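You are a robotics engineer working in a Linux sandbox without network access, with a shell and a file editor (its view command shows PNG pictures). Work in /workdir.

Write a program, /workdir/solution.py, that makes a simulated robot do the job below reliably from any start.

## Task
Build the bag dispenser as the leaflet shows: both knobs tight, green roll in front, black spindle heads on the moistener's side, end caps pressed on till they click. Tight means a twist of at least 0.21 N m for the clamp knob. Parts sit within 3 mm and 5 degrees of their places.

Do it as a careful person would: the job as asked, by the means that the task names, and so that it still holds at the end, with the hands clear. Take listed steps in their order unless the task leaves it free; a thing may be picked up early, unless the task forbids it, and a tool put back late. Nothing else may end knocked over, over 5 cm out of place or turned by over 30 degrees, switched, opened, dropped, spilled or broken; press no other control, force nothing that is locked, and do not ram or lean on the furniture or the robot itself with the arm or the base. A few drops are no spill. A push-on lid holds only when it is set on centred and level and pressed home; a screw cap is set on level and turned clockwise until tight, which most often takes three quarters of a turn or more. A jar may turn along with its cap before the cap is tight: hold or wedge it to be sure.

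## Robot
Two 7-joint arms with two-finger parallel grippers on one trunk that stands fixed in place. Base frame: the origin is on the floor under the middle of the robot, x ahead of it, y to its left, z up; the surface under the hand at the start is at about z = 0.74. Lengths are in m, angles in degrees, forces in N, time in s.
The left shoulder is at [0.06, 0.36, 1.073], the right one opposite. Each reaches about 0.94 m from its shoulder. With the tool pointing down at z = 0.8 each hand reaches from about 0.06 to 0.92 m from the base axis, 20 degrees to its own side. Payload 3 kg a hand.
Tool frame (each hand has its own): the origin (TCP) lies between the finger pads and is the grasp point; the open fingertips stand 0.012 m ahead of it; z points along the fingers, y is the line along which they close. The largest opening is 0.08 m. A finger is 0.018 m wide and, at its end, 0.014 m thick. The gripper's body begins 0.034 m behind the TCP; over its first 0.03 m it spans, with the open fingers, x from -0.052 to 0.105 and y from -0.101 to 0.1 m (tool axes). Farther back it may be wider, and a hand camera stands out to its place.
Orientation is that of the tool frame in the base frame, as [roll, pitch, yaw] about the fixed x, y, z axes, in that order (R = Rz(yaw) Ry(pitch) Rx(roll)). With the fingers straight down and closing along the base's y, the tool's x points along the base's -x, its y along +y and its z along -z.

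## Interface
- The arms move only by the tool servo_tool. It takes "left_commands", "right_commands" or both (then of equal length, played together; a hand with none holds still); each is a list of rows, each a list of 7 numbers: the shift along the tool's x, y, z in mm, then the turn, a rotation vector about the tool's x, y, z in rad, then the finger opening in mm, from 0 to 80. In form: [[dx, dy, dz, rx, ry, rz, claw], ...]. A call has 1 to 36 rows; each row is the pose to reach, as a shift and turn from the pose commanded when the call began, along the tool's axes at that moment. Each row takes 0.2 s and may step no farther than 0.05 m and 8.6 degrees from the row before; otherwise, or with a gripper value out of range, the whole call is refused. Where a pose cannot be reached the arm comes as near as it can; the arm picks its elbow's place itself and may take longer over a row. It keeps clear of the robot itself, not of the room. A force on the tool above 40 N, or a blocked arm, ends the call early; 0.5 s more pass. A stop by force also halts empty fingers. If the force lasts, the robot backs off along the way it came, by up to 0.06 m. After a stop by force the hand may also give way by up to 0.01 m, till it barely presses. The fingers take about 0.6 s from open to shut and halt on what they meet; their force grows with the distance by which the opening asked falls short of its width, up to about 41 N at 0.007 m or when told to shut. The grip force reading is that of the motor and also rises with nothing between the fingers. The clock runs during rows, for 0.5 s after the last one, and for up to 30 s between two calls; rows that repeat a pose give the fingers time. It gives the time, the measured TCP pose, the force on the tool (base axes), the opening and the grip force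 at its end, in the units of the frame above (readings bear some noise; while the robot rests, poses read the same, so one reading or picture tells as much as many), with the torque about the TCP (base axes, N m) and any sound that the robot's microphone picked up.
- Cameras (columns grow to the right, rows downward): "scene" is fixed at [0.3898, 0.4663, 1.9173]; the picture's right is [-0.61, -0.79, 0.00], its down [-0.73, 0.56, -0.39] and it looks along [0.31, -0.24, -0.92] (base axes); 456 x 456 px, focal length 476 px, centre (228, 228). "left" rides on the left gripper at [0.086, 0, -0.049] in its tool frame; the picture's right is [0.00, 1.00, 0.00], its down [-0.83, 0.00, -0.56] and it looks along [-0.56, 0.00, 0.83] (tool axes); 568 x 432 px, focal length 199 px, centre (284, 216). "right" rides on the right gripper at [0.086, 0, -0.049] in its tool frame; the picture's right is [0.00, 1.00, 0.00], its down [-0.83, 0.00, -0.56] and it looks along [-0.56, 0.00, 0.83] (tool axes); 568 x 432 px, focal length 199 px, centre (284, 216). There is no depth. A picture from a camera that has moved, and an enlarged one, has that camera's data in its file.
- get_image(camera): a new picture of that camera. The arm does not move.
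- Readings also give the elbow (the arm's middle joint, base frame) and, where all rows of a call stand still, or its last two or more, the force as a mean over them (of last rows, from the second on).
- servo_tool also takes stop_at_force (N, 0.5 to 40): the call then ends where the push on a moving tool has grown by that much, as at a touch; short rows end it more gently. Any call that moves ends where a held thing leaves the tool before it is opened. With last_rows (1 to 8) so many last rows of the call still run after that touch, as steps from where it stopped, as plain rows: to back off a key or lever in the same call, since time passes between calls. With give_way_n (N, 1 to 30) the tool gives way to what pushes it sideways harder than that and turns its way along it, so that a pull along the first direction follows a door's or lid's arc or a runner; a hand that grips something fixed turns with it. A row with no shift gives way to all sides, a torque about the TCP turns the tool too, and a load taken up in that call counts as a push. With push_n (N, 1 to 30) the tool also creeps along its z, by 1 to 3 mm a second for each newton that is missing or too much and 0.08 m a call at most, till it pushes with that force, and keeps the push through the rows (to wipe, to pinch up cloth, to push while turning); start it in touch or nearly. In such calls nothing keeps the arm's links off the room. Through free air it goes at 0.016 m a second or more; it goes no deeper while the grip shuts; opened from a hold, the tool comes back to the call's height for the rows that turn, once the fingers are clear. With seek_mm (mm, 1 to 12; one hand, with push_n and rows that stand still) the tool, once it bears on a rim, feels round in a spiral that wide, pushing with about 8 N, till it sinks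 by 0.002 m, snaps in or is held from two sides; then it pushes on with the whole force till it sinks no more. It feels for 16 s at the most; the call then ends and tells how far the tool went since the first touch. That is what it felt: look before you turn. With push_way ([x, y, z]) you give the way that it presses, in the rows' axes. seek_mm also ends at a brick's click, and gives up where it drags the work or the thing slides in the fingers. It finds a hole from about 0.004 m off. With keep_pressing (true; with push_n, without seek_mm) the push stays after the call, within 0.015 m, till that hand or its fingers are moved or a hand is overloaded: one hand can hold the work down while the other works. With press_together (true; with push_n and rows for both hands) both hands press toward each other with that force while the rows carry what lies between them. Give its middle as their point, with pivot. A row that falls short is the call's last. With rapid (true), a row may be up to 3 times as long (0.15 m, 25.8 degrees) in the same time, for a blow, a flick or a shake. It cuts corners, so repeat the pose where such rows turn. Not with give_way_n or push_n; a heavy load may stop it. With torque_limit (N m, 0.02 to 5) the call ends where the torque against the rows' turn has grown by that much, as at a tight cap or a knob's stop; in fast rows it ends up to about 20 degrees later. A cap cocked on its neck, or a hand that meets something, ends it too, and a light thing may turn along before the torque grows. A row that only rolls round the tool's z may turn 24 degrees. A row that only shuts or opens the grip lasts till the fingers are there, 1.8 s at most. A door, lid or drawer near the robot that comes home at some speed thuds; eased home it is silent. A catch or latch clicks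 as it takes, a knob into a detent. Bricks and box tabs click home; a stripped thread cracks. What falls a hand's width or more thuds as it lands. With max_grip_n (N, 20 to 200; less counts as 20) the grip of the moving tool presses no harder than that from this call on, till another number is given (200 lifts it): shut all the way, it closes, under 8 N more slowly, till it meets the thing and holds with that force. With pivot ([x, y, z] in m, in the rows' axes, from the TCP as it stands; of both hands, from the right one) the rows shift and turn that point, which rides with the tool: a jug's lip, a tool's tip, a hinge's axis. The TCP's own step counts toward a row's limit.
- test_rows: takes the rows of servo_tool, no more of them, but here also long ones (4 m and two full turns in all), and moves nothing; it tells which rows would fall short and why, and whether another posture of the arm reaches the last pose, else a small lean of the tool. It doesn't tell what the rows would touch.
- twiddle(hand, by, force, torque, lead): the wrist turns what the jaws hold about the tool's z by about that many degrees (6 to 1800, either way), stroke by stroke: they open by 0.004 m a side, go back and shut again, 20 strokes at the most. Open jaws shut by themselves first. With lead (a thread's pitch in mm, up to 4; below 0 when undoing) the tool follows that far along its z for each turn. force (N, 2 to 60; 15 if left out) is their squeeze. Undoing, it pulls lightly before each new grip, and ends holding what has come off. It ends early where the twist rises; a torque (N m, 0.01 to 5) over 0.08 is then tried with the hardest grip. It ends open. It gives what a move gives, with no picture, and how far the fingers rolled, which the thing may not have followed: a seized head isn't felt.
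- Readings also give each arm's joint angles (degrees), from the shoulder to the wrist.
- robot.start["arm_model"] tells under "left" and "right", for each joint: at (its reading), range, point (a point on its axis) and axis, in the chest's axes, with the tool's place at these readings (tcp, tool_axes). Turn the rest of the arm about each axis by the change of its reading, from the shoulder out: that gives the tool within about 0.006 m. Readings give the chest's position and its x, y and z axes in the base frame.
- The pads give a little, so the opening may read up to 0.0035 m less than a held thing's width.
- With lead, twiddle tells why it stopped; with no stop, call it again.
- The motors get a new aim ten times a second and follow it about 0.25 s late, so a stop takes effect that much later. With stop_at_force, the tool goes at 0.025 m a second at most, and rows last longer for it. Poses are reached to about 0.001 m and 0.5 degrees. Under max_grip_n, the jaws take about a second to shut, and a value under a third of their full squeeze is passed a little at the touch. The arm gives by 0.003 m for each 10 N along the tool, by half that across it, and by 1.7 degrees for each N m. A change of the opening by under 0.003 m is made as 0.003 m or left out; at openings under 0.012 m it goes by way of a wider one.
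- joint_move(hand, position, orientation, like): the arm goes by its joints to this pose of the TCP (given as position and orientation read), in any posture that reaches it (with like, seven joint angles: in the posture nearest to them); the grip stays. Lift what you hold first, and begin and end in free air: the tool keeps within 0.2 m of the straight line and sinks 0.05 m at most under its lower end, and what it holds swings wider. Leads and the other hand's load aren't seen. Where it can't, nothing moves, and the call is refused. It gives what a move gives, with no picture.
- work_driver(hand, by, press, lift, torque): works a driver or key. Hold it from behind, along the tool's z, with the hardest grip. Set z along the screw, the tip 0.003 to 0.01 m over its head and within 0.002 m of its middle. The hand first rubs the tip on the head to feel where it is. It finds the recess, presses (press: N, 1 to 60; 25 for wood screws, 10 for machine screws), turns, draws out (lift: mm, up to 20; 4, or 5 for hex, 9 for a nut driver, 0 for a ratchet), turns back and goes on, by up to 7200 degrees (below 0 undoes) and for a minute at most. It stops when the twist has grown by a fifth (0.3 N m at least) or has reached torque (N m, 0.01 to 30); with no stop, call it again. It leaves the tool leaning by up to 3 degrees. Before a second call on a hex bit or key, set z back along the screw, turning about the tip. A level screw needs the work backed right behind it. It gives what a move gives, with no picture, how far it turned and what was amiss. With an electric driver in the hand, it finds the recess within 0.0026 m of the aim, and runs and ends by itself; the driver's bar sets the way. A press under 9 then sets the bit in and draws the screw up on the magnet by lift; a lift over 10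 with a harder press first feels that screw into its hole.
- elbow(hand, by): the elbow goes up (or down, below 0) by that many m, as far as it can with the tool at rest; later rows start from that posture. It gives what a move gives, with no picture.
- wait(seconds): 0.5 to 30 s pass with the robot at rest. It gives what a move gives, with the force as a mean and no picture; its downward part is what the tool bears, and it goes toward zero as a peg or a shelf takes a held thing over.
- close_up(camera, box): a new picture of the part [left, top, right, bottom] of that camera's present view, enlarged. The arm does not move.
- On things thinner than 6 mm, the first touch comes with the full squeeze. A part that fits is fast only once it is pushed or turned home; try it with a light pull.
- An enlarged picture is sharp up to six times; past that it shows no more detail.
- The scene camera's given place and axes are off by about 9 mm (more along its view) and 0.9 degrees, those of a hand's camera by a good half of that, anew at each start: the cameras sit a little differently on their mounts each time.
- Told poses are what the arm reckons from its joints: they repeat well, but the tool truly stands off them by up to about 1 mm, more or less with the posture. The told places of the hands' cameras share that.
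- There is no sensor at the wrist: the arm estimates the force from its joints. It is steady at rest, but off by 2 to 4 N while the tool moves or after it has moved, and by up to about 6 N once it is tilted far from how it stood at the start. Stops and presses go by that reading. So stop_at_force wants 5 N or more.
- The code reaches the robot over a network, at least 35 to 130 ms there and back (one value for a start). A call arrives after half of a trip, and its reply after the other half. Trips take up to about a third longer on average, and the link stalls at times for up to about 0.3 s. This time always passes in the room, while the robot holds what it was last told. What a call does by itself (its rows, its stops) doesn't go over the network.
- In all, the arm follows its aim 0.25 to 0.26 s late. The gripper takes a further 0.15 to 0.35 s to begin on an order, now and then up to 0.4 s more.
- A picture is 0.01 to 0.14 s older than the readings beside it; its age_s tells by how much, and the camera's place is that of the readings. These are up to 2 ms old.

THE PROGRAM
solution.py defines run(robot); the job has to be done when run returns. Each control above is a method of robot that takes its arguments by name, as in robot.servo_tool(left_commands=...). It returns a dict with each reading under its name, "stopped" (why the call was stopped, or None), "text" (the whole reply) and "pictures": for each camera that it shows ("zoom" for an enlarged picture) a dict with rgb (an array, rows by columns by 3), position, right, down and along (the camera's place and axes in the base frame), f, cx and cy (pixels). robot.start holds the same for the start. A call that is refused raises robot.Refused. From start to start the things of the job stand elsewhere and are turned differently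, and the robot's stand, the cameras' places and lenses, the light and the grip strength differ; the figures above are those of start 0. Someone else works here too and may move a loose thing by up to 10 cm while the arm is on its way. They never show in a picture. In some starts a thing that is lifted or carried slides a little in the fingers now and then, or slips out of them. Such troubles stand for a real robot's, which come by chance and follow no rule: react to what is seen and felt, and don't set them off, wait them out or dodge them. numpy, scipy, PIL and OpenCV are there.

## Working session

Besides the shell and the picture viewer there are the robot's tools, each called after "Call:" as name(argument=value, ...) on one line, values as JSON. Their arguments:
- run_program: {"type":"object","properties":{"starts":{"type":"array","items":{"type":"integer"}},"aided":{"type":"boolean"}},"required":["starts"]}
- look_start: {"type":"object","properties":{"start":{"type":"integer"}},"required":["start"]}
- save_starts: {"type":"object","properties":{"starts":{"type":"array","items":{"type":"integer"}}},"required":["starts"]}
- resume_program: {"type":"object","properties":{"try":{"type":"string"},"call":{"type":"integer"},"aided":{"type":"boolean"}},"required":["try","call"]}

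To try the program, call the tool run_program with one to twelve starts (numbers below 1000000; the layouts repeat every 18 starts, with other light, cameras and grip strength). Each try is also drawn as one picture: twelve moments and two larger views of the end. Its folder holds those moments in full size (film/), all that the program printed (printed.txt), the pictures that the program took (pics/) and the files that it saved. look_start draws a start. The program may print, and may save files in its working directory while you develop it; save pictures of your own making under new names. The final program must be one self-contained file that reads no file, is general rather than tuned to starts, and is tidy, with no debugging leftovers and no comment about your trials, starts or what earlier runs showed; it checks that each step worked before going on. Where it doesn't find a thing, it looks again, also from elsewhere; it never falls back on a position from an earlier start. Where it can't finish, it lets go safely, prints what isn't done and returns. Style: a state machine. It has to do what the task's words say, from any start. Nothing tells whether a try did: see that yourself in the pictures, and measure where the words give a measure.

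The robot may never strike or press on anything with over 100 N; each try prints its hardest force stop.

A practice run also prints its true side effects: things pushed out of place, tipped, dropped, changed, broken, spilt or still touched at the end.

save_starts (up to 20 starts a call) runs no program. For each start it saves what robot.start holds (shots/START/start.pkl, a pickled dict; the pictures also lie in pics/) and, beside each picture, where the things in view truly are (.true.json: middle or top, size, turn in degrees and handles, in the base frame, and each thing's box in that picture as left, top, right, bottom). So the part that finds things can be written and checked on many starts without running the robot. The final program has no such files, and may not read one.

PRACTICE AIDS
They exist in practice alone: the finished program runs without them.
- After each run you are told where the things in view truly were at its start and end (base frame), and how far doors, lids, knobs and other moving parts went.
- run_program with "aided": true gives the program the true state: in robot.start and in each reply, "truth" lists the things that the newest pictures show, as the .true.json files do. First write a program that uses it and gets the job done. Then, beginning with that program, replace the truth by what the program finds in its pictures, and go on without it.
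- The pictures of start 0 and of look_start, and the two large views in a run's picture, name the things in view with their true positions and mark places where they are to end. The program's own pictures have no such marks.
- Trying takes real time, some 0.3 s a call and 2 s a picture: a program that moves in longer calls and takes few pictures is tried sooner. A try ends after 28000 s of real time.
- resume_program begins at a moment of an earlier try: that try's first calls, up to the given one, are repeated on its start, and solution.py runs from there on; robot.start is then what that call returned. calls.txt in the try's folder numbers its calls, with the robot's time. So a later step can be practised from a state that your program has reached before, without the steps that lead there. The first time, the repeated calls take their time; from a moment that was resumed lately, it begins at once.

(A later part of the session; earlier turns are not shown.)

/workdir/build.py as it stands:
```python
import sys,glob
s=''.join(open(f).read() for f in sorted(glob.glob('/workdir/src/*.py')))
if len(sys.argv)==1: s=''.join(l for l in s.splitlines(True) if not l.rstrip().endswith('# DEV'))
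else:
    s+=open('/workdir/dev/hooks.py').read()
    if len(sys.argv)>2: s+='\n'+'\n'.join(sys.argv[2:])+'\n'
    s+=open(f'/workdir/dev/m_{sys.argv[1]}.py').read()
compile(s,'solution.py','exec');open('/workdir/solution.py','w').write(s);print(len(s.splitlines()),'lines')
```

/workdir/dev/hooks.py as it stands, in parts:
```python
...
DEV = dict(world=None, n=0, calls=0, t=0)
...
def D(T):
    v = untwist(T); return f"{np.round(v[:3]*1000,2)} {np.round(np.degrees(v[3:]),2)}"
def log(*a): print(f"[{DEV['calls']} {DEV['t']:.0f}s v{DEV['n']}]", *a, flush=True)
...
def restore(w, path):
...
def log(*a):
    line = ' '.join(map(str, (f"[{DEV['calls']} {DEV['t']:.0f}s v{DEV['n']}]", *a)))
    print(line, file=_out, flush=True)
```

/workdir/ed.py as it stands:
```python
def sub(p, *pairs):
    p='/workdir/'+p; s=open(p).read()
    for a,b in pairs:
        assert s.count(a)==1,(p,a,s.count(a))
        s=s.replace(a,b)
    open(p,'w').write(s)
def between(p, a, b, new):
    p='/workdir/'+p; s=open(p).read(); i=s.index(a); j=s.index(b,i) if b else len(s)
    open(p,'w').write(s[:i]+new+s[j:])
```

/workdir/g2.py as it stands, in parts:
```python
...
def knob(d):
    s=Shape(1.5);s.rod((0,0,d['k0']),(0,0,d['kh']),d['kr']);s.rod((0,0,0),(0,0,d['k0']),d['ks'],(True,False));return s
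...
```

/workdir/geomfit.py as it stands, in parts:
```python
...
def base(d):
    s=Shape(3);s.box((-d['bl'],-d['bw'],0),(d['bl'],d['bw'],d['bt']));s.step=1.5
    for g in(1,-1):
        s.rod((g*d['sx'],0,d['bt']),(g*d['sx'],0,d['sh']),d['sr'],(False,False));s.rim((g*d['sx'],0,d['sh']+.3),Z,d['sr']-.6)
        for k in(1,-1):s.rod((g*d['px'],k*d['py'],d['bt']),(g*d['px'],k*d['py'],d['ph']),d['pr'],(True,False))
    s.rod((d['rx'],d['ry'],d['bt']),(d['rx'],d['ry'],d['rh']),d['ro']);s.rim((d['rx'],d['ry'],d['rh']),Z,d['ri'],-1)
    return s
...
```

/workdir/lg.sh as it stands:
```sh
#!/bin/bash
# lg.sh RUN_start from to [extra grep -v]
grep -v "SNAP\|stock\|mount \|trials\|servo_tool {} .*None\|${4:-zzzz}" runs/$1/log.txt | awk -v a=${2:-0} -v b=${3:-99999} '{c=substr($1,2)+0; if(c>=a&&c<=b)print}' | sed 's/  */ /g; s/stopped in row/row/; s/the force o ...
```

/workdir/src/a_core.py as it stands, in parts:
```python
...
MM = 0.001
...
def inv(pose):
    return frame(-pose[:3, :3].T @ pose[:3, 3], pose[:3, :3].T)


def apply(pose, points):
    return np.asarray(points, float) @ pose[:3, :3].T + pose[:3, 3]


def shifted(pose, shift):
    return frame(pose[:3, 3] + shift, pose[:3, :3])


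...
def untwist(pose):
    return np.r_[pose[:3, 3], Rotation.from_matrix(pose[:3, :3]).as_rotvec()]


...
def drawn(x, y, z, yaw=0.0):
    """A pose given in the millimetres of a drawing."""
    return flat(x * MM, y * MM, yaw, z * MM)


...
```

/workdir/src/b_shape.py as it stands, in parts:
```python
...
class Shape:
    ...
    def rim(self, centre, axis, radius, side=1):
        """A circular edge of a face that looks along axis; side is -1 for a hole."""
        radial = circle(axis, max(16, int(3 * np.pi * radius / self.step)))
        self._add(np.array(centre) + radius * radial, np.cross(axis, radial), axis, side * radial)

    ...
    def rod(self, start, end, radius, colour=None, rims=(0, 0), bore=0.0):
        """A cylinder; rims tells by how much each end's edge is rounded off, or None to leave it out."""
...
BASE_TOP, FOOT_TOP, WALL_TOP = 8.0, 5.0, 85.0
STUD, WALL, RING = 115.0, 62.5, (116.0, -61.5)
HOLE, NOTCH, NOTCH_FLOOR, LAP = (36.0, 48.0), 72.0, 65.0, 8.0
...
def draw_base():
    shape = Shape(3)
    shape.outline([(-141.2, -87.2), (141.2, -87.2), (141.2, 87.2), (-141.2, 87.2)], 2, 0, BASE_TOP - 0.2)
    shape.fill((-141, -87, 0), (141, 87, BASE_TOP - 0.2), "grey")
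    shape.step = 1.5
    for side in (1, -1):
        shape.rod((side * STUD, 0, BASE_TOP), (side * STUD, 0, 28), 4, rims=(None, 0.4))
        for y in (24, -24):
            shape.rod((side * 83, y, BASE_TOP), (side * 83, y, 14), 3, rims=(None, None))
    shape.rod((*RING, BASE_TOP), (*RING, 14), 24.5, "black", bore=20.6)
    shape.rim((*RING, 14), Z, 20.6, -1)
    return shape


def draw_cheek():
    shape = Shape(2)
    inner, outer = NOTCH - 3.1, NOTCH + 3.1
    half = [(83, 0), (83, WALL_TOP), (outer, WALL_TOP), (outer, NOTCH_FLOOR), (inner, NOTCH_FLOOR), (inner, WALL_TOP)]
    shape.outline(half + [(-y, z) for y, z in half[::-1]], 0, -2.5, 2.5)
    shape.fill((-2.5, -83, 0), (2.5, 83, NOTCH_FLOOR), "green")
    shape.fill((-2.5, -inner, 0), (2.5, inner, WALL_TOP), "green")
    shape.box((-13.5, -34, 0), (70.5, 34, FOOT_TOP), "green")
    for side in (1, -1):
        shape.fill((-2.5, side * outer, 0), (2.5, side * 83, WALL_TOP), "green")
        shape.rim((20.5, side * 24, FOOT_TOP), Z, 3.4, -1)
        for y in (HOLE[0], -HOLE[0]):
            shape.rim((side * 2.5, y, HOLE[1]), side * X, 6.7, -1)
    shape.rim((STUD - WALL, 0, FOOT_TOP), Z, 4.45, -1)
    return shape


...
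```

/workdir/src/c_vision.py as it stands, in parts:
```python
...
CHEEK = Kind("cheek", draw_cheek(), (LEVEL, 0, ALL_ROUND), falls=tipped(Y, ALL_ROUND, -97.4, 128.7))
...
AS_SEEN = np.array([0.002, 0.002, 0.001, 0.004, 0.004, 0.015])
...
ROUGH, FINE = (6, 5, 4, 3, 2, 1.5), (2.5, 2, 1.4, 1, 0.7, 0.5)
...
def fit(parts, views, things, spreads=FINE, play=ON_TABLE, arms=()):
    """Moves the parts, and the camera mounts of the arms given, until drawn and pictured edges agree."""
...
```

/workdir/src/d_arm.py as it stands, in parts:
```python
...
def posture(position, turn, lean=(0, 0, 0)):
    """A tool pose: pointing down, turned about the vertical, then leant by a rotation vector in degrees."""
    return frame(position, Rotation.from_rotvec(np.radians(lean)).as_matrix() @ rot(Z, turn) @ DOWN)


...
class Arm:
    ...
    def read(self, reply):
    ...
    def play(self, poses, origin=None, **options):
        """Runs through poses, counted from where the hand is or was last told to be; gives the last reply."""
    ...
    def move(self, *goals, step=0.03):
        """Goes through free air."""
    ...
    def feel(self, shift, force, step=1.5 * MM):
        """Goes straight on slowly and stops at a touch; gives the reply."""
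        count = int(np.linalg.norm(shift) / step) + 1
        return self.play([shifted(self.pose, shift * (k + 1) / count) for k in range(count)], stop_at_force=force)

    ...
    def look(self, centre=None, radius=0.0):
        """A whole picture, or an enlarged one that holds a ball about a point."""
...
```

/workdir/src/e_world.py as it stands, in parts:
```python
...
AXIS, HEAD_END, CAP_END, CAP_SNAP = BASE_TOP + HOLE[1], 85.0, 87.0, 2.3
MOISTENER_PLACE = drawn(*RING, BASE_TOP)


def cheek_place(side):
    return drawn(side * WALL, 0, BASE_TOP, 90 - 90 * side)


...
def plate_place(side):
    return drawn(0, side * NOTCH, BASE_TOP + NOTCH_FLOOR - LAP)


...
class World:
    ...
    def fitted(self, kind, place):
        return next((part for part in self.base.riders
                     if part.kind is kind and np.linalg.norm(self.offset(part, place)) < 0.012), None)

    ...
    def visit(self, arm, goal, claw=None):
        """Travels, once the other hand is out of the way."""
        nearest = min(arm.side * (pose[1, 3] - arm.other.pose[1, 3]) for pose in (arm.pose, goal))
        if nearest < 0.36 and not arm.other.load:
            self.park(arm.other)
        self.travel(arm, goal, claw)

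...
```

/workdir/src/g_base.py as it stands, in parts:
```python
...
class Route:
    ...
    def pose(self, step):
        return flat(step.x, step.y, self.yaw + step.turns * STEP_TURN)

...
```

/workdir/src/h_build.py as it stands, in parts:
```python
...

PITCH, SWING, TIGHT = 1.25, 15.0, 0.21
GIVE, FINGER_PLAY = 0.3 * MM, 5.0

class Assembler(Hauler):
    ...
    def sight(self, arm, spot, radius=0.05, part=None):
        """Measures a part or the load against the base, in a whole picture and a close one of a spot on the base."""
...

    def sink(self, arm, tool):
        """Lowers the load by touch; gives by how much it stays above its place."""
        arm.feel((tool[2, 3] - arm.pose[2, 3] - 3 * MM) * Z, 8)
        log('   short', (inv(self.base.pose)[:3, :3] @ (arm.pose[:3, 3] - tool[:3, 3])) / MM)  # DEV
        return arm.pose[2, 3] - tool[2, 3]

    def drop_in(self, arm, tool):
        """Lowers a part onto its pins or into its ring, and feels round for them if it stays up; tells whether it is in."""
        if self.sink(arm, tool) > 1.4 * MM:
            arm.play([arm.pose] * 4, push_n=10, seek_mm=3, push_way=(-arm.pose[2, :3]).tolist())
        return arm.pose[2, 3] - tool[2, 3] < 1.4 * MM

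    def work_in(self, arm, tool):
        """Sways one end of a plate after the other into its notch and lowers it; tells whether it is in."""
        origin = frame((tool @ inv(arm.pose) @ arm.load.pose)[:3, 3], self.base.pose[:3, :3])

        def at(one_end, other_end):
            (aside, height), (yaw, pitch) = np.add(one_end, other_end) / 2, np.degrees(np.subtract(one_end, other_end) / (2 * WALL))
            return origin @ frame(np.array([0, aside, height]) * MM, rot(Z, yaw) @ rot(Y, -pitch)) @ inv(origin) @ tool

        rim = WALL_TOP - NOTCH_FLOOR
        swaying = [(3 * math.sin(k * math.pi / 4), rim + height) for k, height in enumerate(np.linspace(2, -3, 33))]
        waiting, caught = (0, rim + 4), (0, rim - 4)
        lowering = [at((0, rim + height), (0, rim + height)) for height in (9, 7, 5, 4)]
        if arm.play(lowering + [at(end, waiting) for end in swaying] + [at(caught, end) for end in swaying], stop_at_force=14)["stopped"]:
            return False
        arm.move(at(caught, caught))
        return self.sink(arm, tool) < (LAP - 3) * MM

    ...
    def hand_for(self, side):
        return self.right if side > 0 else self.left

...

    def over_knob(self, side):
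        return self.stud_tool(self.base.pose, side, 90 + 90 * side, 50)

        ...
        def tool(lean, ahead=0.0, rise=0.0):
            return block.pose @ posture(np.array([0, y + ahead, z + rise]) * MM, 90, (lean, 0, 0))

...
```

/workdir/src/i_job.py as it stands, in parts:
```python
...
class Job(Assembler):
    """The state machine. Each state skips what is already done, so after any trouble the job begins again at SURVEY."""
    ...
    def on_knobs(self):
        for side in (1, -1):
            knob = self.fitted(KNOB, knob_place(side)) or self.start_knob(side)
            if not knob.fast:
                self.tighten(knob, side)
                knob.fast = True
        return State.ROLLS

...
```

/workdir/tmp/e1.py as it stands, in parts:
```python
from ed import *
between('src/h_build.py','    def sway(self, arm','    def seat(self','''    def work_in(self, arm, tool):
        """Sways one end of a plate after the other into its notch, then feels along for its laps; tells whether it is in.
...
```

```bash
cd /workdir && cat > /tmp/e.py <<'EOF'
from ed import *
sub('src/h_build.py',
('''    def over_knob(self, side):''','''    def turn_cheek(self, side):
        """Turns a cheek clockwise against its pins, between wide open fingers.

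        The plates fit only on cheeks that are parallel, and this is the way that tightening a knob drags them.
        """
        def astride(turn, rise=0.0):
            return self.base.pose @ posture(np.array([side * WALL, 0, BASE_TOP + WALL_TOP + rise]) * MM, 90 + 90 * side + ASTRIDE + turn)

        arm = self.hand_for(side)
        self.visit(arm, astride(6, 25), 80)
        self.sight(arm, (side * PIN, 0, 20))
        arm.move(astride(6), astride(2), step=0.008)
        arm.play([astride(turn) for turn in np.linspace(2, -4, 25)], torque_limit=0.3)
        log('   turned', D(inv(astride(0)) @ arm.pose))  # DEV
        arm.move(astride(6), astride(6, 25), step=0.008)
        self.fitted(CHEEK, cheek_place(side)).pose = self.base.pose @ cheek_place(side, SKEW)

    def over_knob(self, side):'''),
('PITCH, SWING, TIGHT = 1.25, 15.0, 0.21\n','PITCH, SWING, TIGHT, ASTRIDE = 1.25, 15.0, 0.21, 16.2\n'),
('''        arm.feel((tool[2, 3] - arm.pose[2, 3] - 3 * MM) * Z, 8)''','''        arm.feel((tool[2, 3] - arm.pose[2, 3] - 3 * MM) * Z, force)'''),
('def sink(self, arm, tool):','def sink(self, arm, tool, force):'),
('if self.sink(arm, tool) > 1.4','if self.sink(arm, tool, 8) > 1.4'),
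('return self.sink(arm, tool) < (LAP','return self.sink(arm, tool, 16) < (LAP'),
)
sub('src/e_world.py',
('''def cheek_place(side):
    return drawn(side * WALL, 0, BASE_TOP, 90 - 90 * side)''','''def cheek_place(side, skew=0.0):
    return drawn(side * PIN, 0, BASE_TOP, 90 - 90 * side + skew) @ drawn(WALL - PIN, 0, 0)'''),
('MOISTENER_PLACE = ','SKEW = -0.8  # how far a cheek can turn on its pins\nMOISTENER_PLACE = '),
('return drawn(0, side * NOTCH, BASE_TOP + NOTCH_FLOOR - LAP)','return drawn(-side * NOTCH * math.radians(SKEW), side * NOTCH, BASE_TOP + NOTCH_FLOOR - LAP, SKEW * (1 - PIN / WALL))'),
)
sub('src/b_shape.py',('STUD, WALL, RING = 115.0, 62.5, (116.0, -61.5)','STUD, PIN, WALL, RING = 115.0, 83.0, 62.5, (116.0, -61.5)'),
('shape.rod((side * 83, y, BASE_TOP), (side * 83, y, 14), 3','shape.rod((side * PIN, y, BASE_TOP), (side * PIN, y, 14), 3'),
('shape.rim((20.5, side * 24','shape.rim((PIN - WALL, side * 24'))
sub('src/i_job.py',('''            if not knob.fast:
''','''            if not knob.fast:
                self.turn_cheek(side)
'''))
EOF
PYTHONPATH=. python3 /tmp/e.py
cat > dev/m_x.py <<'EOF'
def run(robot):
    w = Job(robot); restore(w, '/workdir/runs/053_start115/s/87.pkl')
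    for a in w.arms: a.read(robot.start)
    def yaw(arm, side, tag):
        c = w.fitted(CHEEK, cheek_place(side)); b = w.base
        vs = [arm.look(), arm.look(apply(b.pose, np.array((side * PIN, 0, 20)) * MM), 0.05)]
        keep = c.pose; riders = b.riders; b.riders = [c]
        before = b.pose
        fit([b], vs, w.things, ROUGH[2:] + FINE[2:], AS_SEEN); b.riders = []
        fit([b, c], vs, w.things, FINE[2:], np.array([.001, .001, 0, 0, 0, .015]))
        d = untwist(inv(b.pose @ cheek_place(side)) @ c.pose)
        log('YAW', side, tag, np.round(d[:3] / MM, 1), round(np.degrees(d[5]), 2), 'base', D(inv(before) @ b.pose))
        b.pose = before; b.riders = riders; c.pose = keep
    for side in (1, -1):
        arm = w.hand_for(side)
        w.visit(arm, shifted(w.over_knob(side), 0.03 * Z), 42); yaw(arm, side, 'before')
        for k in range(2):
            w.turn_cheek(side); yaw(arm, side, 'after')
            w.visit(arm, shifted(w.over_knob(side), 0.03 * Z), 42); yaw(arm, side, 'after low')
EOF
python3 build.py x
```

```text
2460 lines
```

Call:
resume_program(try="053_start115", call=87)

```text
start 115: the program ran to its end; ended at 270 s after 52 calls; force stops 0; side effects: none; picture: runs/058_start115/film.png
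truly, at the start (base frame, m): dispenser base middle [0.731, 0.119, 0.754], turned -99.0 degrees; dispenser cheek middle [0.877, -0.107, 0.782], turned 89.0 degrees; dispenser cheek middle [0.967, 0.295, 0.782], turned -22.0 degrees; green produce roll middle [0.636, 0.418, 0.765], turned 166.0 degrees; roll spindle middle [0.653, -0.325, 0.766], turned -169.0 degrees; red produce roll middle [0.717, 0.428, 0.765], turned 179.0 degrees; roll spindle middle [0.712, -0.316, 0.766], turned -169.0 degrees; tongue bar middle [0.837, 0.518, 0.771], turned -118.0 degrees; notice plate middle [0.886, 0.491, 0.785], turned -118.0 degrees; finger moistener middle [0.819, -0.279, 0.756], turned 111.0 degrees; clamp knob middle [0.636, -0.134, 0.755], turned -101.0 degrees; clamp knob middle [0.723, -0.137, 0.755], turned -73.0 degrees; end cap middle [0.722, 0.574, 0.751], turned 158.0 degrees; end cap middle [0.595, 0.508, 0.751], turned 159.0 degrees; spindle rest middle [0.681, -0.308, 0.754], turned -82.0 degrees; plate block middle [0.862, 0.504, 0.75], turned -118.0 degrees
truly, at the end (base frame, m): dispenser base middle [0.704, 0.124, 0.754], turned -89.0 degrees; dispenser cheek middle [0.702, 0.215, 0.79], turned 90.0 degrees; dispenser cheek middle [0.706, 0.033, 0.79], turned -90.0 degrees; green produce roll middle [0.636, 0.418, 0.765], turned 166.0 degrees; roll spindle middle [0.653, -0.325, 0.766], turned -169.0 degrees; red produce roll middle [0.717, 0.428, 0.765], turned 179.0 degrees; roll spindle middle [0.712, -0.316, 0.766], turned -169.0 degrees; tongue bar middle [0.837, 0.518, 0.771], turned -118.0 degrees; notice plate middle [0.886, 0.491, 0.785], turned -118.0 degrees; finger moistener middle [0.819, -0.279, 0.756], turned 111.0 degrees;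 clamp knob middle [0.636, -0.134, 0.755], turned -101.0 degrees; clamp knob middle [0.723, -0.137, 0.755], turned -73.0 degrees; end cap middle [0.722, 0.574, 0.751], turned 158.0 degrees; end cap middle [0.595, 0.508, 0.751], turned 159.0 degrees; bread bag roll middle [0.674, -0.637, 0.762], turned 0.0 degrees; snack bag roll middle [0.674, -0.712, 0.762], turned 0.0 degrees
```

```bash
cd /workdir && W=260 ./lg.sh 058_start115
```

```text
[90 195s v2] YAW 1 before [0.1 -0.5 0. ] 0.66 base [0.09 -0.82 0.03] [-0.03 0.01 0.37]
[93 198s v4] sight base 0.69 [0.49 -1.02 0.37] [0.1 -0.06 0.59]
[95 206s v4] turned [-0.23 -0.31 -0.06] [0.12 0.02 1.72]
[98 208s v6] YAW 1 after [-0.2 0.4 0. ] -1.09 base [0.31 1.24 -0.12] [-0.1 -0.01 -0.78]
[101 211s v8] YAW 1 after low [-0.3 0.4 0. ] -1.04 base [-0.21 1.04 -0.15] [-0.04 0.02 -0.73]
[104 213s v10] sight base 0.75 [-0.03 0.7 0.27] [-0.11 0.04 -0.66]
[106 221s v10] turned [-0.69 0.1 0.42] [-0.1 0.17 0.96]
[109 223s v12] YAW 1 after [-0.3 0.4 0. ] -1.07 base [0.17 0.54 0.13] [-0.03 -0.08 -0.07]
[112 226s v14] YAW 1 after low [-0.4 0.3 -0. ] -0.95 base [0.25 0.25 -0.08] [0.05 0. -0.2 ]
[116 237s v16] YAW -1 before [0.3 -0. -0. ] -0.09 base [-0.96 -1.84 0.32] [0.01 -0.01 -0.91]
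[119 240s v18] sight base 0.78 [-1.65 -1.15 0.79] [0.08 -0.03 -0.75]
[121 248s v18] left servo_tool {'torque_limit': 0.3} [702.1 187. 834.1] [-179.9 0.1 105.9] F [-1.4 0.6 -0.9] M [-0.11 0.14 1.63] w 80.1 0.1 | None {}
[121 248s v18] turned [-0.07 -0.11 -0.34] [0.16 -0.05 0.81]
[122 250s v18] missed [-0.39 -0.12 0.66] [0.16 0.06 3.01] chest axes: [[1.0, 0.0, 0.0], [0.0, 1.0, 0.0], [0.0, 0.0, 1.0]]
[125 251s v20] YAW -1 after [-0.4 0.5 -0. ] -1.2 base [-0.29 1.21 0.03] [-0.06 -0.04 0.84]
[128 254s v22] YAW -1 after low [0.1 0.3 0. ] -0.52 base [0.69 -0.39 0.17] [-0.06 -0.04 -0.09]
[131 257s v24] sight base 0.76 [-0.05 0.92 0.91] [0.03 -0.06 0.58]
[133 265s v24] left servo_tool {'torque_limit': 0.3} [702. 186.9 833.8] [180. 0.1 105.9] F [-0.5 -0.4 0.3] M [-0.18 0. 1.77] w 80.1 0.0 | None {}
[133 265s v24] turned [-0.12 -0.61 0.05] [0.01 -0.03 1.39]
[136 267s v26] YAW -1 after [-0.5 0.3 -0. ] -1.14 base [-0.35 0.37 0.1 ] [-0. -0.03 0.22]
[139 270s v28] YAW -1 after low [0.2 0.2 0. ] -0.42 base [0.56 -1.06 0.08] [-0.06 -0.05 -0.5 ]
```

```bash
cd /workdir && grep -a "torque_limit" runs/058_start115/log.txt | cut -c1-420; tail -5 runs/058_start115/calls.txt; grep -n "truly" -r runs/053_start115/*.txt | head -2 | cut -c1-200
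```

```text
[95 206s v4]     right servo_tool {'torque_limit': 0.3} [705.5  60.8 833.5] [-179.8   -0.1  -73.6] F [-0.4  1.4 -0.4] M [-0.09 -0.01 -0.13] w 80.1 0.1 | stopped in row 20 (right hand): the torque grew by the amount asked; the commanded pose is now the measured one {}
[106 221s v10]     right servo_tool {'torque_limit': 0.3} [705.3  61.  832.8] [179.8  -0.1 -73.5] F [ 0.5 -0.4  0.3] M [ 0.08  0.03 -0.08] w 80.1 0.1 | stopped in row 20 (right hand): the torque grew by the amount asked; the commanded pose is now the measured one {}
[121 248s v18]     left servo_tool {'torque_limit': 0.3} [702.1 187.  834.1] [-179.9    0.1  105.9] F [-1.4  0.6 -0.9] M [-0.11  0.14  1.63] w 80.1 0.1 | None {}
[133 265s v24]     left servo_tool {'torque_limit': 0.3} [702.  186.9 833.8] [180.    0.1 105.9] F [-0.5 -0.4  0.3] M [-0.18  0.    1.77] w 80.1 0.0 | None {}
135 267.3 s get_image
136 267.4 s close_up
137 270.0 s servo_tool
138 270.1 s get_image
139 270.2 s close_up
```

```bash
cd /workdir && cat src/c_vision.py
```

```text
# ---------------------------------------------------------------- things

class Kind:
    def __init__(self, name, shape, *rests, falls=()):
        """Rests are the usual ways to lie and falls those after a drop: axes, height over the table, and turns to be tried."""
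        self.name, self.shape = name, shape
        self.rests, self.falls = ([(frame((0, 0, lift * MM - (shape.cloud @ axes[2]).min()), axes), yaws)
                                   for axes, lift, yaws in ways] for ways in (rests, falls))


def tipped(axis, yaws, *angles):
    return [(rot(axis, angle), 0, yaws) for angle in angles]


LEVEL = np.eye(3)
ALL_ROUND, HALF_ROUND, CLOCK, NO_TURN = range(0, 360, 6), range(0, 180, 10), range(0, 360, 30), (0,)
PLATE_FALLS = tipped(X, ALL_ROUND, 90, 72, 108, 50, 130)
BASE = Kind("base", draw_base(), (LEVEL, 0, ALL_ROUND))
CHEEK = Kind("cheek", draw_cheek(), (LEVEL, 0, ALL_ROUND), falls=tipped(Y, ALL_ROUND, -97.4, 128.7))
KNOB = Kind("knob", draw_knob(), (LEVEL, 0, NO_TURN), falls=tipped(Y, CLOCK, 72.5, 90) + tipped(Y, NO_TURN, 180))
SPINDLE = Kind("spindle", draw_spindle(), (rot(Y, 2.3), 0, ALL_ROUND), (LEVEL, 14.3, ALL_ROUND), falls=tipped(Y, ALL_ROUND, 14, -12))
RED_ROLL = Kind("red roll", draw_roll("red"), (LEVEL, 0, HALF_ROUND), falls=tipped(Y, NO_TURN, 90))
GREEN_ROLL = Kind("green roll", draw_roll("green"), (LEVEL, 0, HALF_ROUND), falls=tipped(Y, NO_TURN, 90))
CAP = Kind("end cap", draw_cap(), (LEVEL, -0.4, CLOCK), falls=tipped(Y, NO_TURN, 90, -90))
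TONGUE = Kind("tongue bar", draw_tongue(), (LEVEL, 0, HALF_ROUND), falls=PLATE_FALLS)
NOTICE = Kind("notice plate", draw_plate([(78, 75)], 5), (LEVEL, 0, HALF_ROUND), falls=PLATE_FALLS)
MOISTENER = Kind("moistener", draw_moistener(), (LEVEL, 0, NO_TURN), falls=tipped(Y, CLOCK, 90) + tipped(Y, NO_TURN, 180))
REST = Kind("spindle rest", draw_rest(False), (LEVEL, 0, HALF_ROUND[:9]), (LEVEL, 0, HALF_ROUND[9:]))
FULL_REST = Kind("spindle rest", draw_rest(True), (LEVEL, 0, ALL_ROUND))
BLOCK = Kind("plate block", draw_block(False), (LEVEL, 0, HALF_ROUND))
FULL_BLOCK = Kind("plate block", draw_block(True), (LEVEL, 0, ALL_ROUND))
LEAFLET = Kind("leaflet", draw_leaflet(), (rot(Y, 30), 0, range(-30, 31, 3)))


class Part:
    def __init__(self, kind, pose):
        self.kind, self.shape, self.pose = kind, kind.shape, pose
        self.holder = None
        self.riders = []
        self.support = 0.0
        self.doubted = self.fast = False

    @property
    def middle(self):
        return apply(self.pose, self.shape.middle)

    def move_to(self, pose):
        """Takes along the parts that sit on this one."""
        for rider in self.riders:
            rider.pose = pose @ inv(self.pose) @ rider.pose
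        self.pose = pose

    def hides(self, points, eye):
        back = inv(self.pose)
        return self.shape.hides(apply(back, points), apply(back, eye), -0.75 * MM)

    def overlaps(self, other):
        if {self.kind, other.kind} in ({REST, SPINDLE}, {BLOCK, NOTICE}, {BLOCK, TONGUE}):
            return False
        return (np.linalg.norm(self.middle - other.middle) < 0.008
                or clearance(self.shape, self.pose, other.shape, other.pose) < -2 * MM)

    def turned(self, axes):
        """The pose with other axes and the same middle."""
        return frame(self.middle - axes @ self.shape.middle, axes)

    def lying(self, rest, turn=0.0):
        """The pose in a rest on the table that is most like the present one, or turned from that."""
        change = self.pose[:3, :3] @ rest[:3, :3].T
        pose = self.turned(rot(Z, heading(change[:2, 0] + (change[1, 1], -change[0, 1])) + turn) @ rest[:3, :3])
        return shifted(pose, (TABLE + rest[2, 3] - pose[2, 3]) * Z)


# ---------------------------------------------------------------- pictures

OPPONENT = np.array([[0.577, 0.577, 0.577], [1.06, -1.06, 0], [0.61, 0.61, -1.22]], np.float32)
PLAIN = {"grey", "black", "plain"}
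CELL = 0.004
AREA = ((0.46, -0.56), (1.12, 0.76))


class View:
    """One picture of a hand camera, with the pose of the tool that took it."""

    def __init__(self, arm, picture):
        self.arm, self.tool, self.hand = arm, arm.pose, draw_hand(round(arm.opening / MM), False)
        self.focal, self.centre = picture["f"], np.array([picture["cx"], picture["cy"]]) - 0.5
        self.rgb = np.asarray(picture["rgb"])

    @property
    def camera(self):
        return self.tool @ self.arm.mount

    def shades(self):
        return cv2.GaussianBlur(self.rgb.astype(np.float32) @ OPPONENT.T, (0, 0), 0.7)

    @property
    def tones(self):
        return np.log(cv2.GaussianBlur(self.rgb.astype(np.float32), (0, 0), 0.5) + 3)

    def masks(self):
        """Where each colour shows, judged against the table's own tone."""
        tones = self.tones - self.arm.table_tone
        red, yellow, light = tones[..., 0] - tones[..., 1], tones[..., 1] - tones[..., 2], tones.mean(2)
        green, blue = (red < -0.3) & (yellow > -0.05), (red < -0.3) & (yellow < -0.33)
        plain = (red + yellow < -0.14 - 0.4 * (light + 0.45).clip(-0.4, 0)) & ~green & ~blue
        return {"green": green, "blue": blue, "grey": plain & (light > -0.3), "black": plain & (light < -0.3), "plain": plain,
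                "red": (red > 0.3) & (yellow < 0.35 * red + 0.05),
                "orange": (red > -0.02) & (red < 0.7) & (yellow > 0.5 - 0.5 * light),
                "wood": (red > -0.08) & (red < 0.45) & (yellow > 0.11) & (yellow < 0.5 - 0.5 * light),
                "yellow": (red > -0.25) & (red < 0.1) & (yellow > 0.3) & (light > -0.2),
                "table": (np.abs(red) < 0.1) & (np.abs(yellow) < 0.15)}

    def mask(self, colours):
        return np.any([self.masks[colour] for colour in colours], axis=0).astype(np.float32)

    def past_hand(self):
        """The pixels that look past the hand."""
        height, width = self.rgb.shape[:2]
        pixels = np.stack(np.meshgrid(np.arange(2, width, 4), np.arange(2, height, 4)), axis=-1)
        far = apply(self.arm.mount, np.insert((pixels.reshape(-1, 2) - self.centre) / self.focal, 2, 1, axis=1))
        blocked = self.hand.hides(far, self.arm.mount[:3, 3], 3 * MM).reshape(pixels.shape[:2])
        return cv2.resize(blocked.astype(np.uint8), (width, height), interpolation=cv2.INTER_NEAREST) == 0

    def covered_by(self, things):
        """The pixels in which some things appear."""
        covered = np.zeros(self.rgb.shape[:2], np.uint8)
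        for thing in things:
            for solid in thing.shape.solids:
                pixels, local, _ = self.project(apply(thing.pose, solid.cloud()))
                pixels = pixels[local[:, 2] != 1].clip(-5000, 5000).astype(np.int32)
                if len(pixels):
                    cv2.fillConvexPoly(covered, cv2.convexHull(pixels), 1)
        return cv2.dilate(covered, np.ones((5, 5), np.uint8)) > 0

    def project(self, points):
        """Pixels of points, the points in the camera's frame, and which of them lie within the picture."""
        local = apply(inv(self.camera), points)
        ahead = local[:, 2] > 0.02
        local[~ahead, 2] = 1
        pixels = self.focal * local[:, :2] / local[:, 2:] + self.centre
        return pixels, local, ahead & ((pixels > 3) & (pixels < np.array(self.rgb.shape[1::-1]) - 4)).all(1)

    def shows(self, points, things):
        """The same, without the points that the hand or a thing hides."""
        pixels, local, seen = self.project(points)
        seen[seen] = ~self.hand.hides(apply(inv(self.tool), points[seen]), self.arm.mount[:3, 3], 1.5 * MM)
        for thing in things:
            seen[seen] = ~thing.hides(points[seen], self.camera[:3, 3])
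        return pixels, local, seen


def sample(image, pixels):
    pixels = pixels.astype(np.float32)
    return cv2.remap(image, pixels[..., 0], pixels[..., 1], cv2.INTER_LINEAR, borderMode=cv2.BORDER_REPLICATE)


def pick(image, pixels):
    columns, rows = np.round(pixels).astype(int).T
    return image[rows, columns]


def table_tone(views):
    points = np.stack(np.meshgrid(np.arange(0.6, 0.9, 0.01), np.arange(-0.4, 0.5, 0.01), [TABLE]), -1).reshape(-1, 3)
    found = []
    for view in views:
        pixels, _, seen = view.shows(points, [])
        found.append(pick(view.tones, pixels[seen]))
    return np.median(np.vstack(found), axis=0)


# ---------------------------------------------------------------- measuring by edges

ON_TABLE = np.array([0.01, 0.01, 0, 0, 0, 0.15])
IN_HAND = np.array([0.003, 0.002, 0.003, 0.015, 0.1, 0.015])
AS_SEEN = np.array([0.002, 0.002, 0.001, 0.004, 0.004, 0.015])
ASTRAY = np.array([0.002, 0.002, 0.003, 0.01, 0.01, 0.015])
ANY_WAY = np.array([0.004, 0.004, 0.004, 0.06, 0.06, 0.06])
TUMBLED = np.array([0.01, 0.01, 0.008, 0.15, 0.15, 0.15])
MOUNT_PLAY = np.array([0.005, 0.005, 0.005, 0.01, 0.01, 0.01])
ROUGH, FINE = (6, 5, 4, 3, 2, 1.5), (2.5, 2, 1.4, 1, 0.7, 0.5)
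WIDE = (12, 9) + ROUGH


def nearest_edges(view, pixels, normals, spread, paint, outline):
    """Offset and strength of the likeliest edge along each normal; an outline should have its paint inside."""
    reach = int(min(40, 2.5 * spread.max())) + 1
    steps = np.arange(-reach - 2, reach + 3)
    along = pixels[:, None] + steps[:, None] * normals[:, None]
    sideways = (normals[:, ::-1] * (-1.5, 1.5))[:, None]
    profile = sum(sample(view.shades, along + k * sideways) for k in (-1, 0, 1)) / 3
    slope = np.linalg.norm(profile[:, 2:] - profile[:, :-2], axis=2)
    before, middle, after = slope[:, :-2], slope[:, 1:-1], slope[:, 2:]
    strength = (middle >= before) * (middle > after) * (middle > 3.5) * middle ** 2 / (middle ** 2 + 60)
    inside = sample(paint, along)
    strength[outline] *= 0.35 + 0.65 * (inside[:, :-4] - inside[:, 4:]).clip(0)[outline]
    best = (strength * np.exp(-0.5 * (steps[2:-2] / spread[:, None]) ** 2)).argmax(1)
    a, b, c, strength = (values[np.arange(len(best)), best] for values in (before, middle, after, strength))
    return steps[2:-2][best] + 0.5 * (a - c) / np.minimum(a - 2 * b + c, -1e-6), strength


def edge_readings(view, part, things, spread):
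    """A part's visible edge points, the pixels per metre by which they move, and where the picture has them."""
    points, tangents, outward = part.shape.seen_from(apply(inv(part.pose), view.camera[:3, 3]))
    points = apply(part.pose, points)
    pixels, local, seen = view.shows(points, things)
    if seen.sum() < 4:
        return None
    into_camera = view.camera[:3, :3].T @ part.pose[:3, :3]
    local, outward = local[seen], outward[seen] @ into_camera.T
    plane = np.cross(local, tangents[seen] @ into_camera.T)
    plane *= np.where((plane * outward).sum(1) < 0, -1, 1)[:, None] / (np.hypot(*plane[:, :2].T)[:, None] + 1e-12)
    scale = view.focal / local[:, 2]
    spread = np.maximum(spread * MM * scale, 1.0)
    paint = view.mask(part.shape.colours)
    offsets, strength = nearest_edges(view, pixels[seen], plane[:, :2], spread, paint, outward.any(1))
    return points[seen], plane * scale[:, None] @ view.camera[:3, :3].T, offsets, strength, spread


def leverage(handle, points, gradients):
    """How the offsets change with a small twist in the frame of handle."""
    gradients = gradients @ handle[:3, :3]
    return np.c_[gradients, np.cross(apply(inv(handle), points), gradients)]


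def fit(parts, views, things, spreads=FINE, play=ON_TABLE, arms=()):
    """Moves the parts, and the camera mounts of the arms given, until drawn and pictured edges agree."""
    members = [(k, member) for k, part in enumerate(parts) for member in (part, *part.riders)]
    things = list(dict.fromkeys([member for _, member in members] + list(things)))
    plays = np.concatenate([IN_HAND if part.holder else play for part in parts] + [MOUNT_PLAY] * len(arms))
    moved, owners, hits = np.zeros(len(plays)), np.zeros(0), np.zeros(0)
    for spread in spreads:
        handles = [part.holder.pose if part.holder else frame(part.middle) for part in parts]
        blocks = []
        for view, (number, (k, member)) in itertools.product(views, enumerate(members)):
            readings = edge_readings(view, member, things, spread)
            if readings:
                rows = np.zeros((len(readings[0]), len(parts) + len(arms), 6))
                rows[:, k] = leverage(handles[k], *readings[:2])
                if view.arm in arms:
                    rows[:, len(parts) + arms.index(view.arm)] = -leverage(view.camera, *readings[:2])
                blocks.append((rows.reshape(len(rows), -1) * plays, *readings[2:], np.full(len(rows), number)))
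        if not blocks:
            break
        rows, offsets, strength, widths, owners = map(np.concatenate, zip(*blocks))
        step = np.zeros(len(plays))
        for _ in range(6):
            misses = 2 * (offsets - rows @ step) / widths
            weights = 0.4 * strength / (1 + misses ** 2) ** 2 / np.maximum(widths, 1.4) ** 2
            step = np.linalg.solve((rows.T * weights) @ rows + np.eye(len(step)), rows.T @ (weights * offsets) - moved)
        moved += step
        hits = (np.abs(misses) < 1.6) * np.minimum(strength / 0.3, 1)
        twists = [twist(values) for values in (step * plays).reshape(-1, 6)]
        for part, handle, change in zip(parts, handles, twists):
            part.move_to(handle @ change @ inv(handle) @ part.pose)
        for arm, change in zip(arms, twists[len(parts):]):
            arm.mount = arm.mount @ change
    for number, (_, member) in enumerate(members):
        own = owners == number
        member.support = hits[own].sum() / (own.sum() + 10) * painted(member, views, things)
    for part in parts:
        part.support = max(member.support for member in (part, *part.riders))


def fit_best(part, poses, views, things, spreads, play):
    """Fits a part from each of some poses, and leaves it where the pictures support it best."""
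    trials = []
    for pose in poses:
        part.move_to(pose)
        fit([part], views, things, spreads, play)
        trials.append((part.support, part.pose))
    part.support, pose = max(trials, key=lambda trial: trial[0])
    part.move_to(pose)
    if len(trials) > 1: log('   trials', part.kind.name, np.array([t[0] for t in trials]))  # DEV


def painted(part, views, things):
    """The share of a part's visible body that has the right colour.

    Of a plate only the top counts, as its sides mirror the table. Wood that shines can look like the table.
    """
    shape, others, found = part.shape, [thing for thing in things if thing is not part], []
    for solid, view in itertools.product(shape.solids, views):
        if solid.colour:
            points = solid.top(part.pose[2, :3]) if solid.colour == "plain" else solid.cloud()
            points = 0.7 * points + 0.3 * points.mean(0)
            pixels, _, seen = view.shows(apply(part.pose, points), others)
            rays = apply(inv(part.pose), view.camera[:3, 3]) - points
            for cover in shape.solids:
                if cover is not solid and (cover.colour != solid.colour or cover.colour == "plain"):
                    seen &= ~cover.cuts(points, rays, -0.2 * MM)
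            alike = solid.colour in PLAIN and len(PLAIN & set(shape.colours)) > 1
            right = pick(view.masks["plain" if alike else solid.colour], pixels[seen])
            found.extend(np.maximum(right, 0.7 * pick(view.masks["table"], pixels[seen])) if solid.colour == "wood" else right)
    return np.mean(found) if found else 0.0


# ---------------------------------------------------------------- finding by colour

TableTop = collections.namedtuple("TableTop", "front right left")


def footprints(things):
    """For each cell of the table, the distance to the nearest of the things."""
    free = np.ones(np.ceil(np.diff(AREA, axis=0)[0] / CELL).astype(int) + (60, 0), np.uint8)
    for thing in things:
        for solid in thing.shape.solids:
            cells = np.round((apply(thing.pose, solid.cloud())[:, :2] - AREA[0]) / CELL).astype(np.int32)
            cv2.fillConvexPoly(free, cv2.convexHull(cells[:, ::-1].copy()), 0)
    return cv2.distanceTransform(free, cv2.DIST_L2, 5) * CELL


class Overview:
    """Several views thrown onto level planes over the table, where things are looked for by their colours.

    Once things are known, it does not count where one of them, or the floor, shows in the colour looked for.
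    """

    def __init__(self, views, top=None, known=()):
        self.views, self.known = views, known
        self.grid = np.stack(np.meshgrid(*(np.arange(a, b, CELL) for a, b in zip(*AREA)), indexing="ij"), axis=-1)
        self.evidence, self.fresh = functools.cache(self.evidence), functools.cache(self.fresh)
        self.top = top or self.table_top()

    def fresh(self, view, colour):
        colours = PLAIN if colour in PLAIN else {colour}
        return view.masks[colour] & ~view.covered_by([thing for thing in self.known if colours & set(thing.shape.colours)])

    def evidence(self, colour, level):
        """For each cell at a level, the share of the views in which it has a colour."""
        points = np.insert(self.grid.reshape(-1, 2), 2, TABLE + level * CELL, axis=1)
        votes, looks = np.zeros((2, len(points)), np.float32)
        for view in self.views:
            pixels, local, seen = view.project(points)
            weights = pick(view.past_hand, pixels[seen]) * 0.09 / (local[seen] ** 2).sum(1)
            if self.known and colour in PLAIN:
                eye = view.camera[:3, 3]
                weights *= self.over_table(eye + (points[seen] - eye) * (eye[2] - TABLE) / (eye[2] - points[0, 2]), 0.005)
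            votes[seen] += weights * pick(self.fresh(view, colour), pixels[seen])
            looks[seen] += weights
        return (votes / (looks + 0.1)).reshape(self.grid.shape[:2])

    def over_table(self, points, inset):
        x, y = points[..., 0], points[..., 1]
        return (x > self.top.front + inset) & (y > self.top.right + inset) & (y < self.top.left - inset)

    def table_top(self):
        xs, ys = self.grid[:, 0, 0], self.grid[0, :, 1]
        cover = self.evidence("table", 0)[:, np.abs(ys) < 0.3].mean(1)
        front = xs[np.argmax(cover > 0.6 * cover.max())]
        sides = ys[self.evidence("table", 0)[xs > front].mean(0) > 0.3]
        return TableTop(front, sides.min(), sides.max())

    def stencils(self, shape, rest):
        """Slices through a shape: each asks for its colour inside, and for none of it just outside."""
        span = int(np.linalg.norm(apply(rest, shape.cloud)[:, :2], axis=1).max() / CELL) + 5
        cells = np.mgrid[-span:span + 1, -span:span + 1].reshape(2, -1).T * CELL
        for colour in shape.colours:
            heights = np.concatenate([apply(rest, solid.cloud())[:, 2] for solid in shape.solids if solid.colour == colour])
            levels = [0.68] if colour == "plain" else [0.04, 0.45, 0.85] if np.ptp(heights) > 0.025 else [0.5]
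            beside = np.inf
            for height in heights.min() + np.ptp(heights) * np.array(levels):
                away = shape.distance(apply(inv(rest), np.insert(cells, 2, height, axis=1)), colour)
                beside = np.minimum(beside, away)
                inside, outside = away < 1.5 * MM, (beside > 3 * MM) & (beside < 12 * MM)
                stencil = (inside / inside.sum() - 0.6 * outside / outside.sum()) / len(levels) / len(shape.colours)
                yield self.evidence(colour, round(height / CELL)), stencil.reshape(2 * span + 1, -1).astype(np.float32)

    def peaks(self, shape, rest, yaws, count, allowed):
        stencils = list(self.stencils(shape, rest))
        size = len(stencils[0][1])
        best, best_yaw = np.zeros((2, *self.grid.shape[:2]), np.float32)
        for yaw in yaws:
            turn = cv2.getRotationMatrix2D((size // 2, size // 2), yaw, 1)
            score = sum(cv2.filter2D(evidence, -1, cv2.warpAffine(stencil, turn, (size, size)), borderType=cv2.BORDER_REPLICATE)
                        for evidence, stencil in stencils)
            best_yaw[score > best], best = yaw, np.maximum(best, score)
        best[~allowed] = 0
        for _ in range(count):
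            cell = np.unravel_index(best.argmax(), best.shape)
            if best[cell] > 0.1:
                yield best[cell], flat(*self.grid[cell], best_yaw[cell]) @ rest
            best[np.linalg.norm(self.grid - self.grid[cell], axis=2) < max(0.025, min(0.05, shape.radius / 2))] = 0

    def bears(self, part, things):
        """Whether a part is over the table and rests on something."""
        height = apply(part.pose, part.shape.cloud)[:, 2].min() - TABLE
        gaps = [clearance(part.shape, part.pose, thing.shape, thing.pose) for thing in things]
        return self.over_table(part.middle, 0.0) and -0.005 < min([height] + gaps) < 0.004

    def find(self, kind, count, things, hints=(), lift=None):
        """The likeliest parts of a kind that stand clear of the things already known.

        With a lift, they may have fallen in any way, onto something of about that height. Hints are poses to try too.
        """
        allowed = self.over_table(self.grid - (0.1, 0), 0.2) if kind is LEAFLET else self.over_table(self.grid, 0.0)
        if not lift:
            allowed &= footprints([thing for thing in things if lift is None or thing.kind not in (BASE, REST)])[:len(allowed)] > 0
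        rests = kind.rests if lift is None else [(shifted(rest, lift * Z), yaws) for rest, yaws in kind.rests + kind.falls]
        peaks = [peak for rest, yaws in rests for peak in self.peaks(kind.shape, rest, yaws, count + 4, allowed)]
        peaks = sorted(peaks, key=lambda peak: -peak[0])[:4 * count + 6]
        if kind in (BASE, FULL_BLOCK):
            peaks += [(0.9 * score, pose @ drawn(0, 0, 0, 180)) for score, pose in peaks]
        guesses = [(score, Part(kind, pose)) for score, pose in peaks + [(peaks[0][0] if peaks else 1, hint) for hint in hints]]
        for _, guess in guesses:
            fit([guess], self.views, things, ROUGH, ON_TABLE if lift is None else TUMBLED)
        if globals().get('SHOW'): print(kind.name[-5:], [(round(float(s), 2), round(float(g.support), 2)) for s, g in sorted(guesses, key=lambda o: -o[0] * o[1].support)[:count + 1]], end=' ')  # DEV
        found = []
        for _, guess in sorted(guesses, key=lambda option: -option[0] * option[1].support):
            if (guess.support > 0.15 and (lift is None or self.bears(guess, things))
                    and not any(guess.overlaps(thing) for thing in things + found)):
                found.append(guess)
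        return found[:count]
```

```bash
cd /workdir && PYTHONPATH=. python3 - <<'EOF'
from ed import *
sub('src/h_build.py',('np.linspace(2, -4, 25)], torque_limit=0.3)','np.linspace(1.5, -3, 16)], torque_limit=0.3)'))
sub('src/e_world.py',('SKEW = -0.8 ','SKEW = -0.9 '))
EOF
grep -a "TROUBLE\|missed" runs/053_start1*/log.txt | cut -c1-170 | grep -v "notice\|did not get there: stopped" | head -40
```

```text
runs/053_start108/log.txt:[34 91s v11]    missed [-2.23 -4.68  4.78] [ 0.5 -0.2 -0.1] chest axes: [[1.0, 0.0, -0.0001], [0.0, 1.0, 0.0], [0.0001, 0.0, 1.0]]
runs/053_start108/log.txt:[43 104s v13]    missed [-0.35 -4.62  5.9 ] [ 0.3 -0.3  0. ] chest axes: [[1.0, 0.0, -0.0001], [0.0, 1.0, 0.0], [0.0001, 0.0, 1.0]]
runs/053_start108/log.txt:[116 232s v31]    missed [ 1.37 -6.01  0.89] [0. 0. 0.] chest axes: [[1.0, 0.0, 0.0], [0.0, 1.0, 0.0], [0.0, 0.0, 1.0]]
runs/053_start108/log.txt:[121 245s v33] TROUBLE CHEEKS the cheek is not where it was thought to be
runs/053_start108/log.txt:[185 386s v56] TROUBLE CHEEKS the cheek has slipped in the fingers
runs/053_start108/log.txt:[437 1100s v126] TROUBLE ROLLS the red roll has slipped in the fingers
runs/053_start108/log.txt:[525 1264s v151] TROUBLE ROLLS the green roll is not where it was thought to be
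runs/053_start108/log.txt:[558 1350s v163] TROUBLE ROLLS the green roll has slipped in the fingers
runs/053_start108/log.txt:[660 1546s v192] TROUBLE CAPS the end cap has slipped in the fingers
runs/053_start108/log.txt:[695 1640s v206] TROUBLE CAPS the end cap is not where it was thought to be
runs/053_start108/log.txt:[728 1726s v220] TROUBLE CAPS the end cap is not where it was thought to be
runs/053_start111/log.txt:[26 78s v9]    missed [ 0.08 -8.55  3.68] [0. 0. 0.] chest axes: [[1.0, 0.0, 0.0], [0.0, 1.0, 0.0], [0.0, 0.0, 1.0]]
runs/053_start111/log.txt:[43 114s v13]    missed [-1.14 -6.41  3.98] [ 0.   0.  -0.1] chest axes: [[1.0, 0.0, 0.0], [0.0, 1.0, 0.0], [0.0, 0.0, 1.0]]
runs/053_start111/log.txt:[77 185s v21]    missed [ 0.81 -2.48  5.9 ] [ 0.  -0.1 -0. ] chest axes: [[1.0, 0.0, 0.0], [0.0, 1.0, 0.0], [0.0, 0.0, 1.0]]
runs/053_start111/log.txt:[110 247s v29]    missed [-2.   -6.15  5.58] [ 0.5 -0.2  0.5] chest axes: [[1.0, 0.0, -0.0001], [0.0, 1.0, 0.0], [0.0001, 0.0, 1.0]]
runs/053_start111/log.txt:[119 260s v31]    missed [-1.24 -5.21  7.05] [0.7 0.2 0. ] chest axes: [[1.0, 0.0, -0.0001], [0.0, 1.0, 0.0], [0.0001, 0.0, 1.0]]
runs/053_start111/log.txt:[144 307s v37]    missed [-0.15  0.12  5.3 ] [ 0.  -0.1 -0. ] chest axes: [[1.0, 0.0, 0.0], [0.0, 1.0, 0.0], [0.0, 0.0, 1.0]]
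runs/053_start111/log.txt:[169 346s v43]    missed [ 1.54 -5.13  1.3 ] [0.  0.  0.5] chest axes: [[1.0, 0.0, -0.0001], [0.0, 1.0, 0.0], [0.0001, 0.0, 1.0]]
runs/053_start112/log.txt:[26 77s v9]    missed [ 1.14 -4.85  6.57] [ 0.4 -0.2 -0. ] chest axes: [[1.0, 0.0, 0.0], [0.0, 1.0, 0.0], [0.0, 0.0, 1.0]]
runs/053_start112/log.txt:[35 90s v11]    missed [ 0.9  -4.25  5.98] [ 0.5 -0.2 -0. ] chest axes: [[1.0, 0.0, -0.0001], [0.0, 1.0, -0.0001], [0.0001, 0.0001, 1.0]]
runs/053_start112/log.txt:[68 151s v19]    missed [0.28 4.12 4.4 ] [0. 0. 0.] chest axes: [[1.0, 0.0, 0.0], [0.0, 1.0, 0.0], [0.0, 0.0, 1.0]]
runs/053_start112/log.txt:[102 217s v27]    missed [-0.59 -5.45  1.72] [-0.3 -0.4  0. ] chest axes: [[1.0, 0.0, 0.0], [0.0, 1.0, 0.0], [0.0, 0.0, 1.0]]
runs/053_start112/log.txt:[128 266s v33]    missed [-1.3  -4.96  3.76] [ 0.5 -0.2  0.3] chest axes: [[1.0, 0.0, -0.0001], [0.0, 1.0, 0.0], [0.0001, 0.0, 1.0]]
runs/053_start112/log.txt:[161 327s v41]    missed [0.84 4.48 2.81] [0. 0. 0.] chest axes: [[1.0, 0.0, 0.0], [0.0, 1.0, 0.0], [0.0, 0.0, 1.0]]
runs/053_start113/log.txt:[118 246s v33] TROUBLE CHEEKS the cheek is not where it was thought to be
runs/053_start113/log.txt:[144 317s v44] TROUBLE CHEEKS there is no place to which a hand can bring the cheek
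runs/053_start113/log.txt:[162 375s v52] TROUBLE CHEEKS there is no place to which a hand can bring the cheek
runs/053_start113/log.txt:[180 439s v60] TROUBLE CHEEKS there is no place to which a hand can bring the cheek
runs/053_start113/log.txt:[198 503s v68] TROUBLE CHEEKS there is no place to which a hand can bring the cheek
runs/053_start113/log.txt:[216 566s v76] TROUBLE CHEEKS there is no place to which a hand can bring the cheek
runs/053_start113/log.txt:[234 632s v84] TROUBLE CHEEKS there is no place to which a hand can bring the cheek
runs/053_start113/log.txt:[252 696s v92] TROUBLE CHEEKS there is no place to which a hand can bring the cheek
runs/053_start114/log.txt:[89 168s v28] TROUBLE CHEEKS the cheek is not where it was thought to be
runs/053_start114/log.txt:[91 172s v28]    missed [-0.92 -0.12 10.9 ] [0. 0. 0.] chest axes: [[1.0, 0.0, 0.0], [0.0, 1.0, 0.0], [0.0, 0.0, 1.0]]
runs/053_start114/log.txt:[92 172s v28]    missed [-1.91 -0.53  8.82] [0. 0. 0.] chest axes: [[1.0, 0.0, 0.0], [0.0, 1.0, 0.0], [0.0, 0.0, 1.0]]
runs/053_start114/log.txt:[92 172s v28] TROUBLE RECOVER the left hand did not get there: out of reach
runs/053_start114/log.txt:[639 1361s v184]    missed [  1.07   4.48 -22.67] [-0.14  0.2   0.19] chest axes: [[1.0, 0.0, 0.001], [0.0, 1.0, 0.0005], [-0.001, -0.0005, 1.0]
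runs/053_start114/log.txt:[639 1361s v184] TROUBLE PLATES the left hand did not get there: out of reach
runs/053_start114/log.txt:[641 1366s v184]    missed [-2.46 -4.56 22.64] [ 0.1  0.  -0. ] chest axes: [[1.0, 0.0, 0.0], [0.0, 1.0, 0.0], [0.0, 0.0, 1.0]]
runs/053_start114/log.txt:[641 1366s v184] TROUBLE RECOVER the left hand did not get there: out of reach
```

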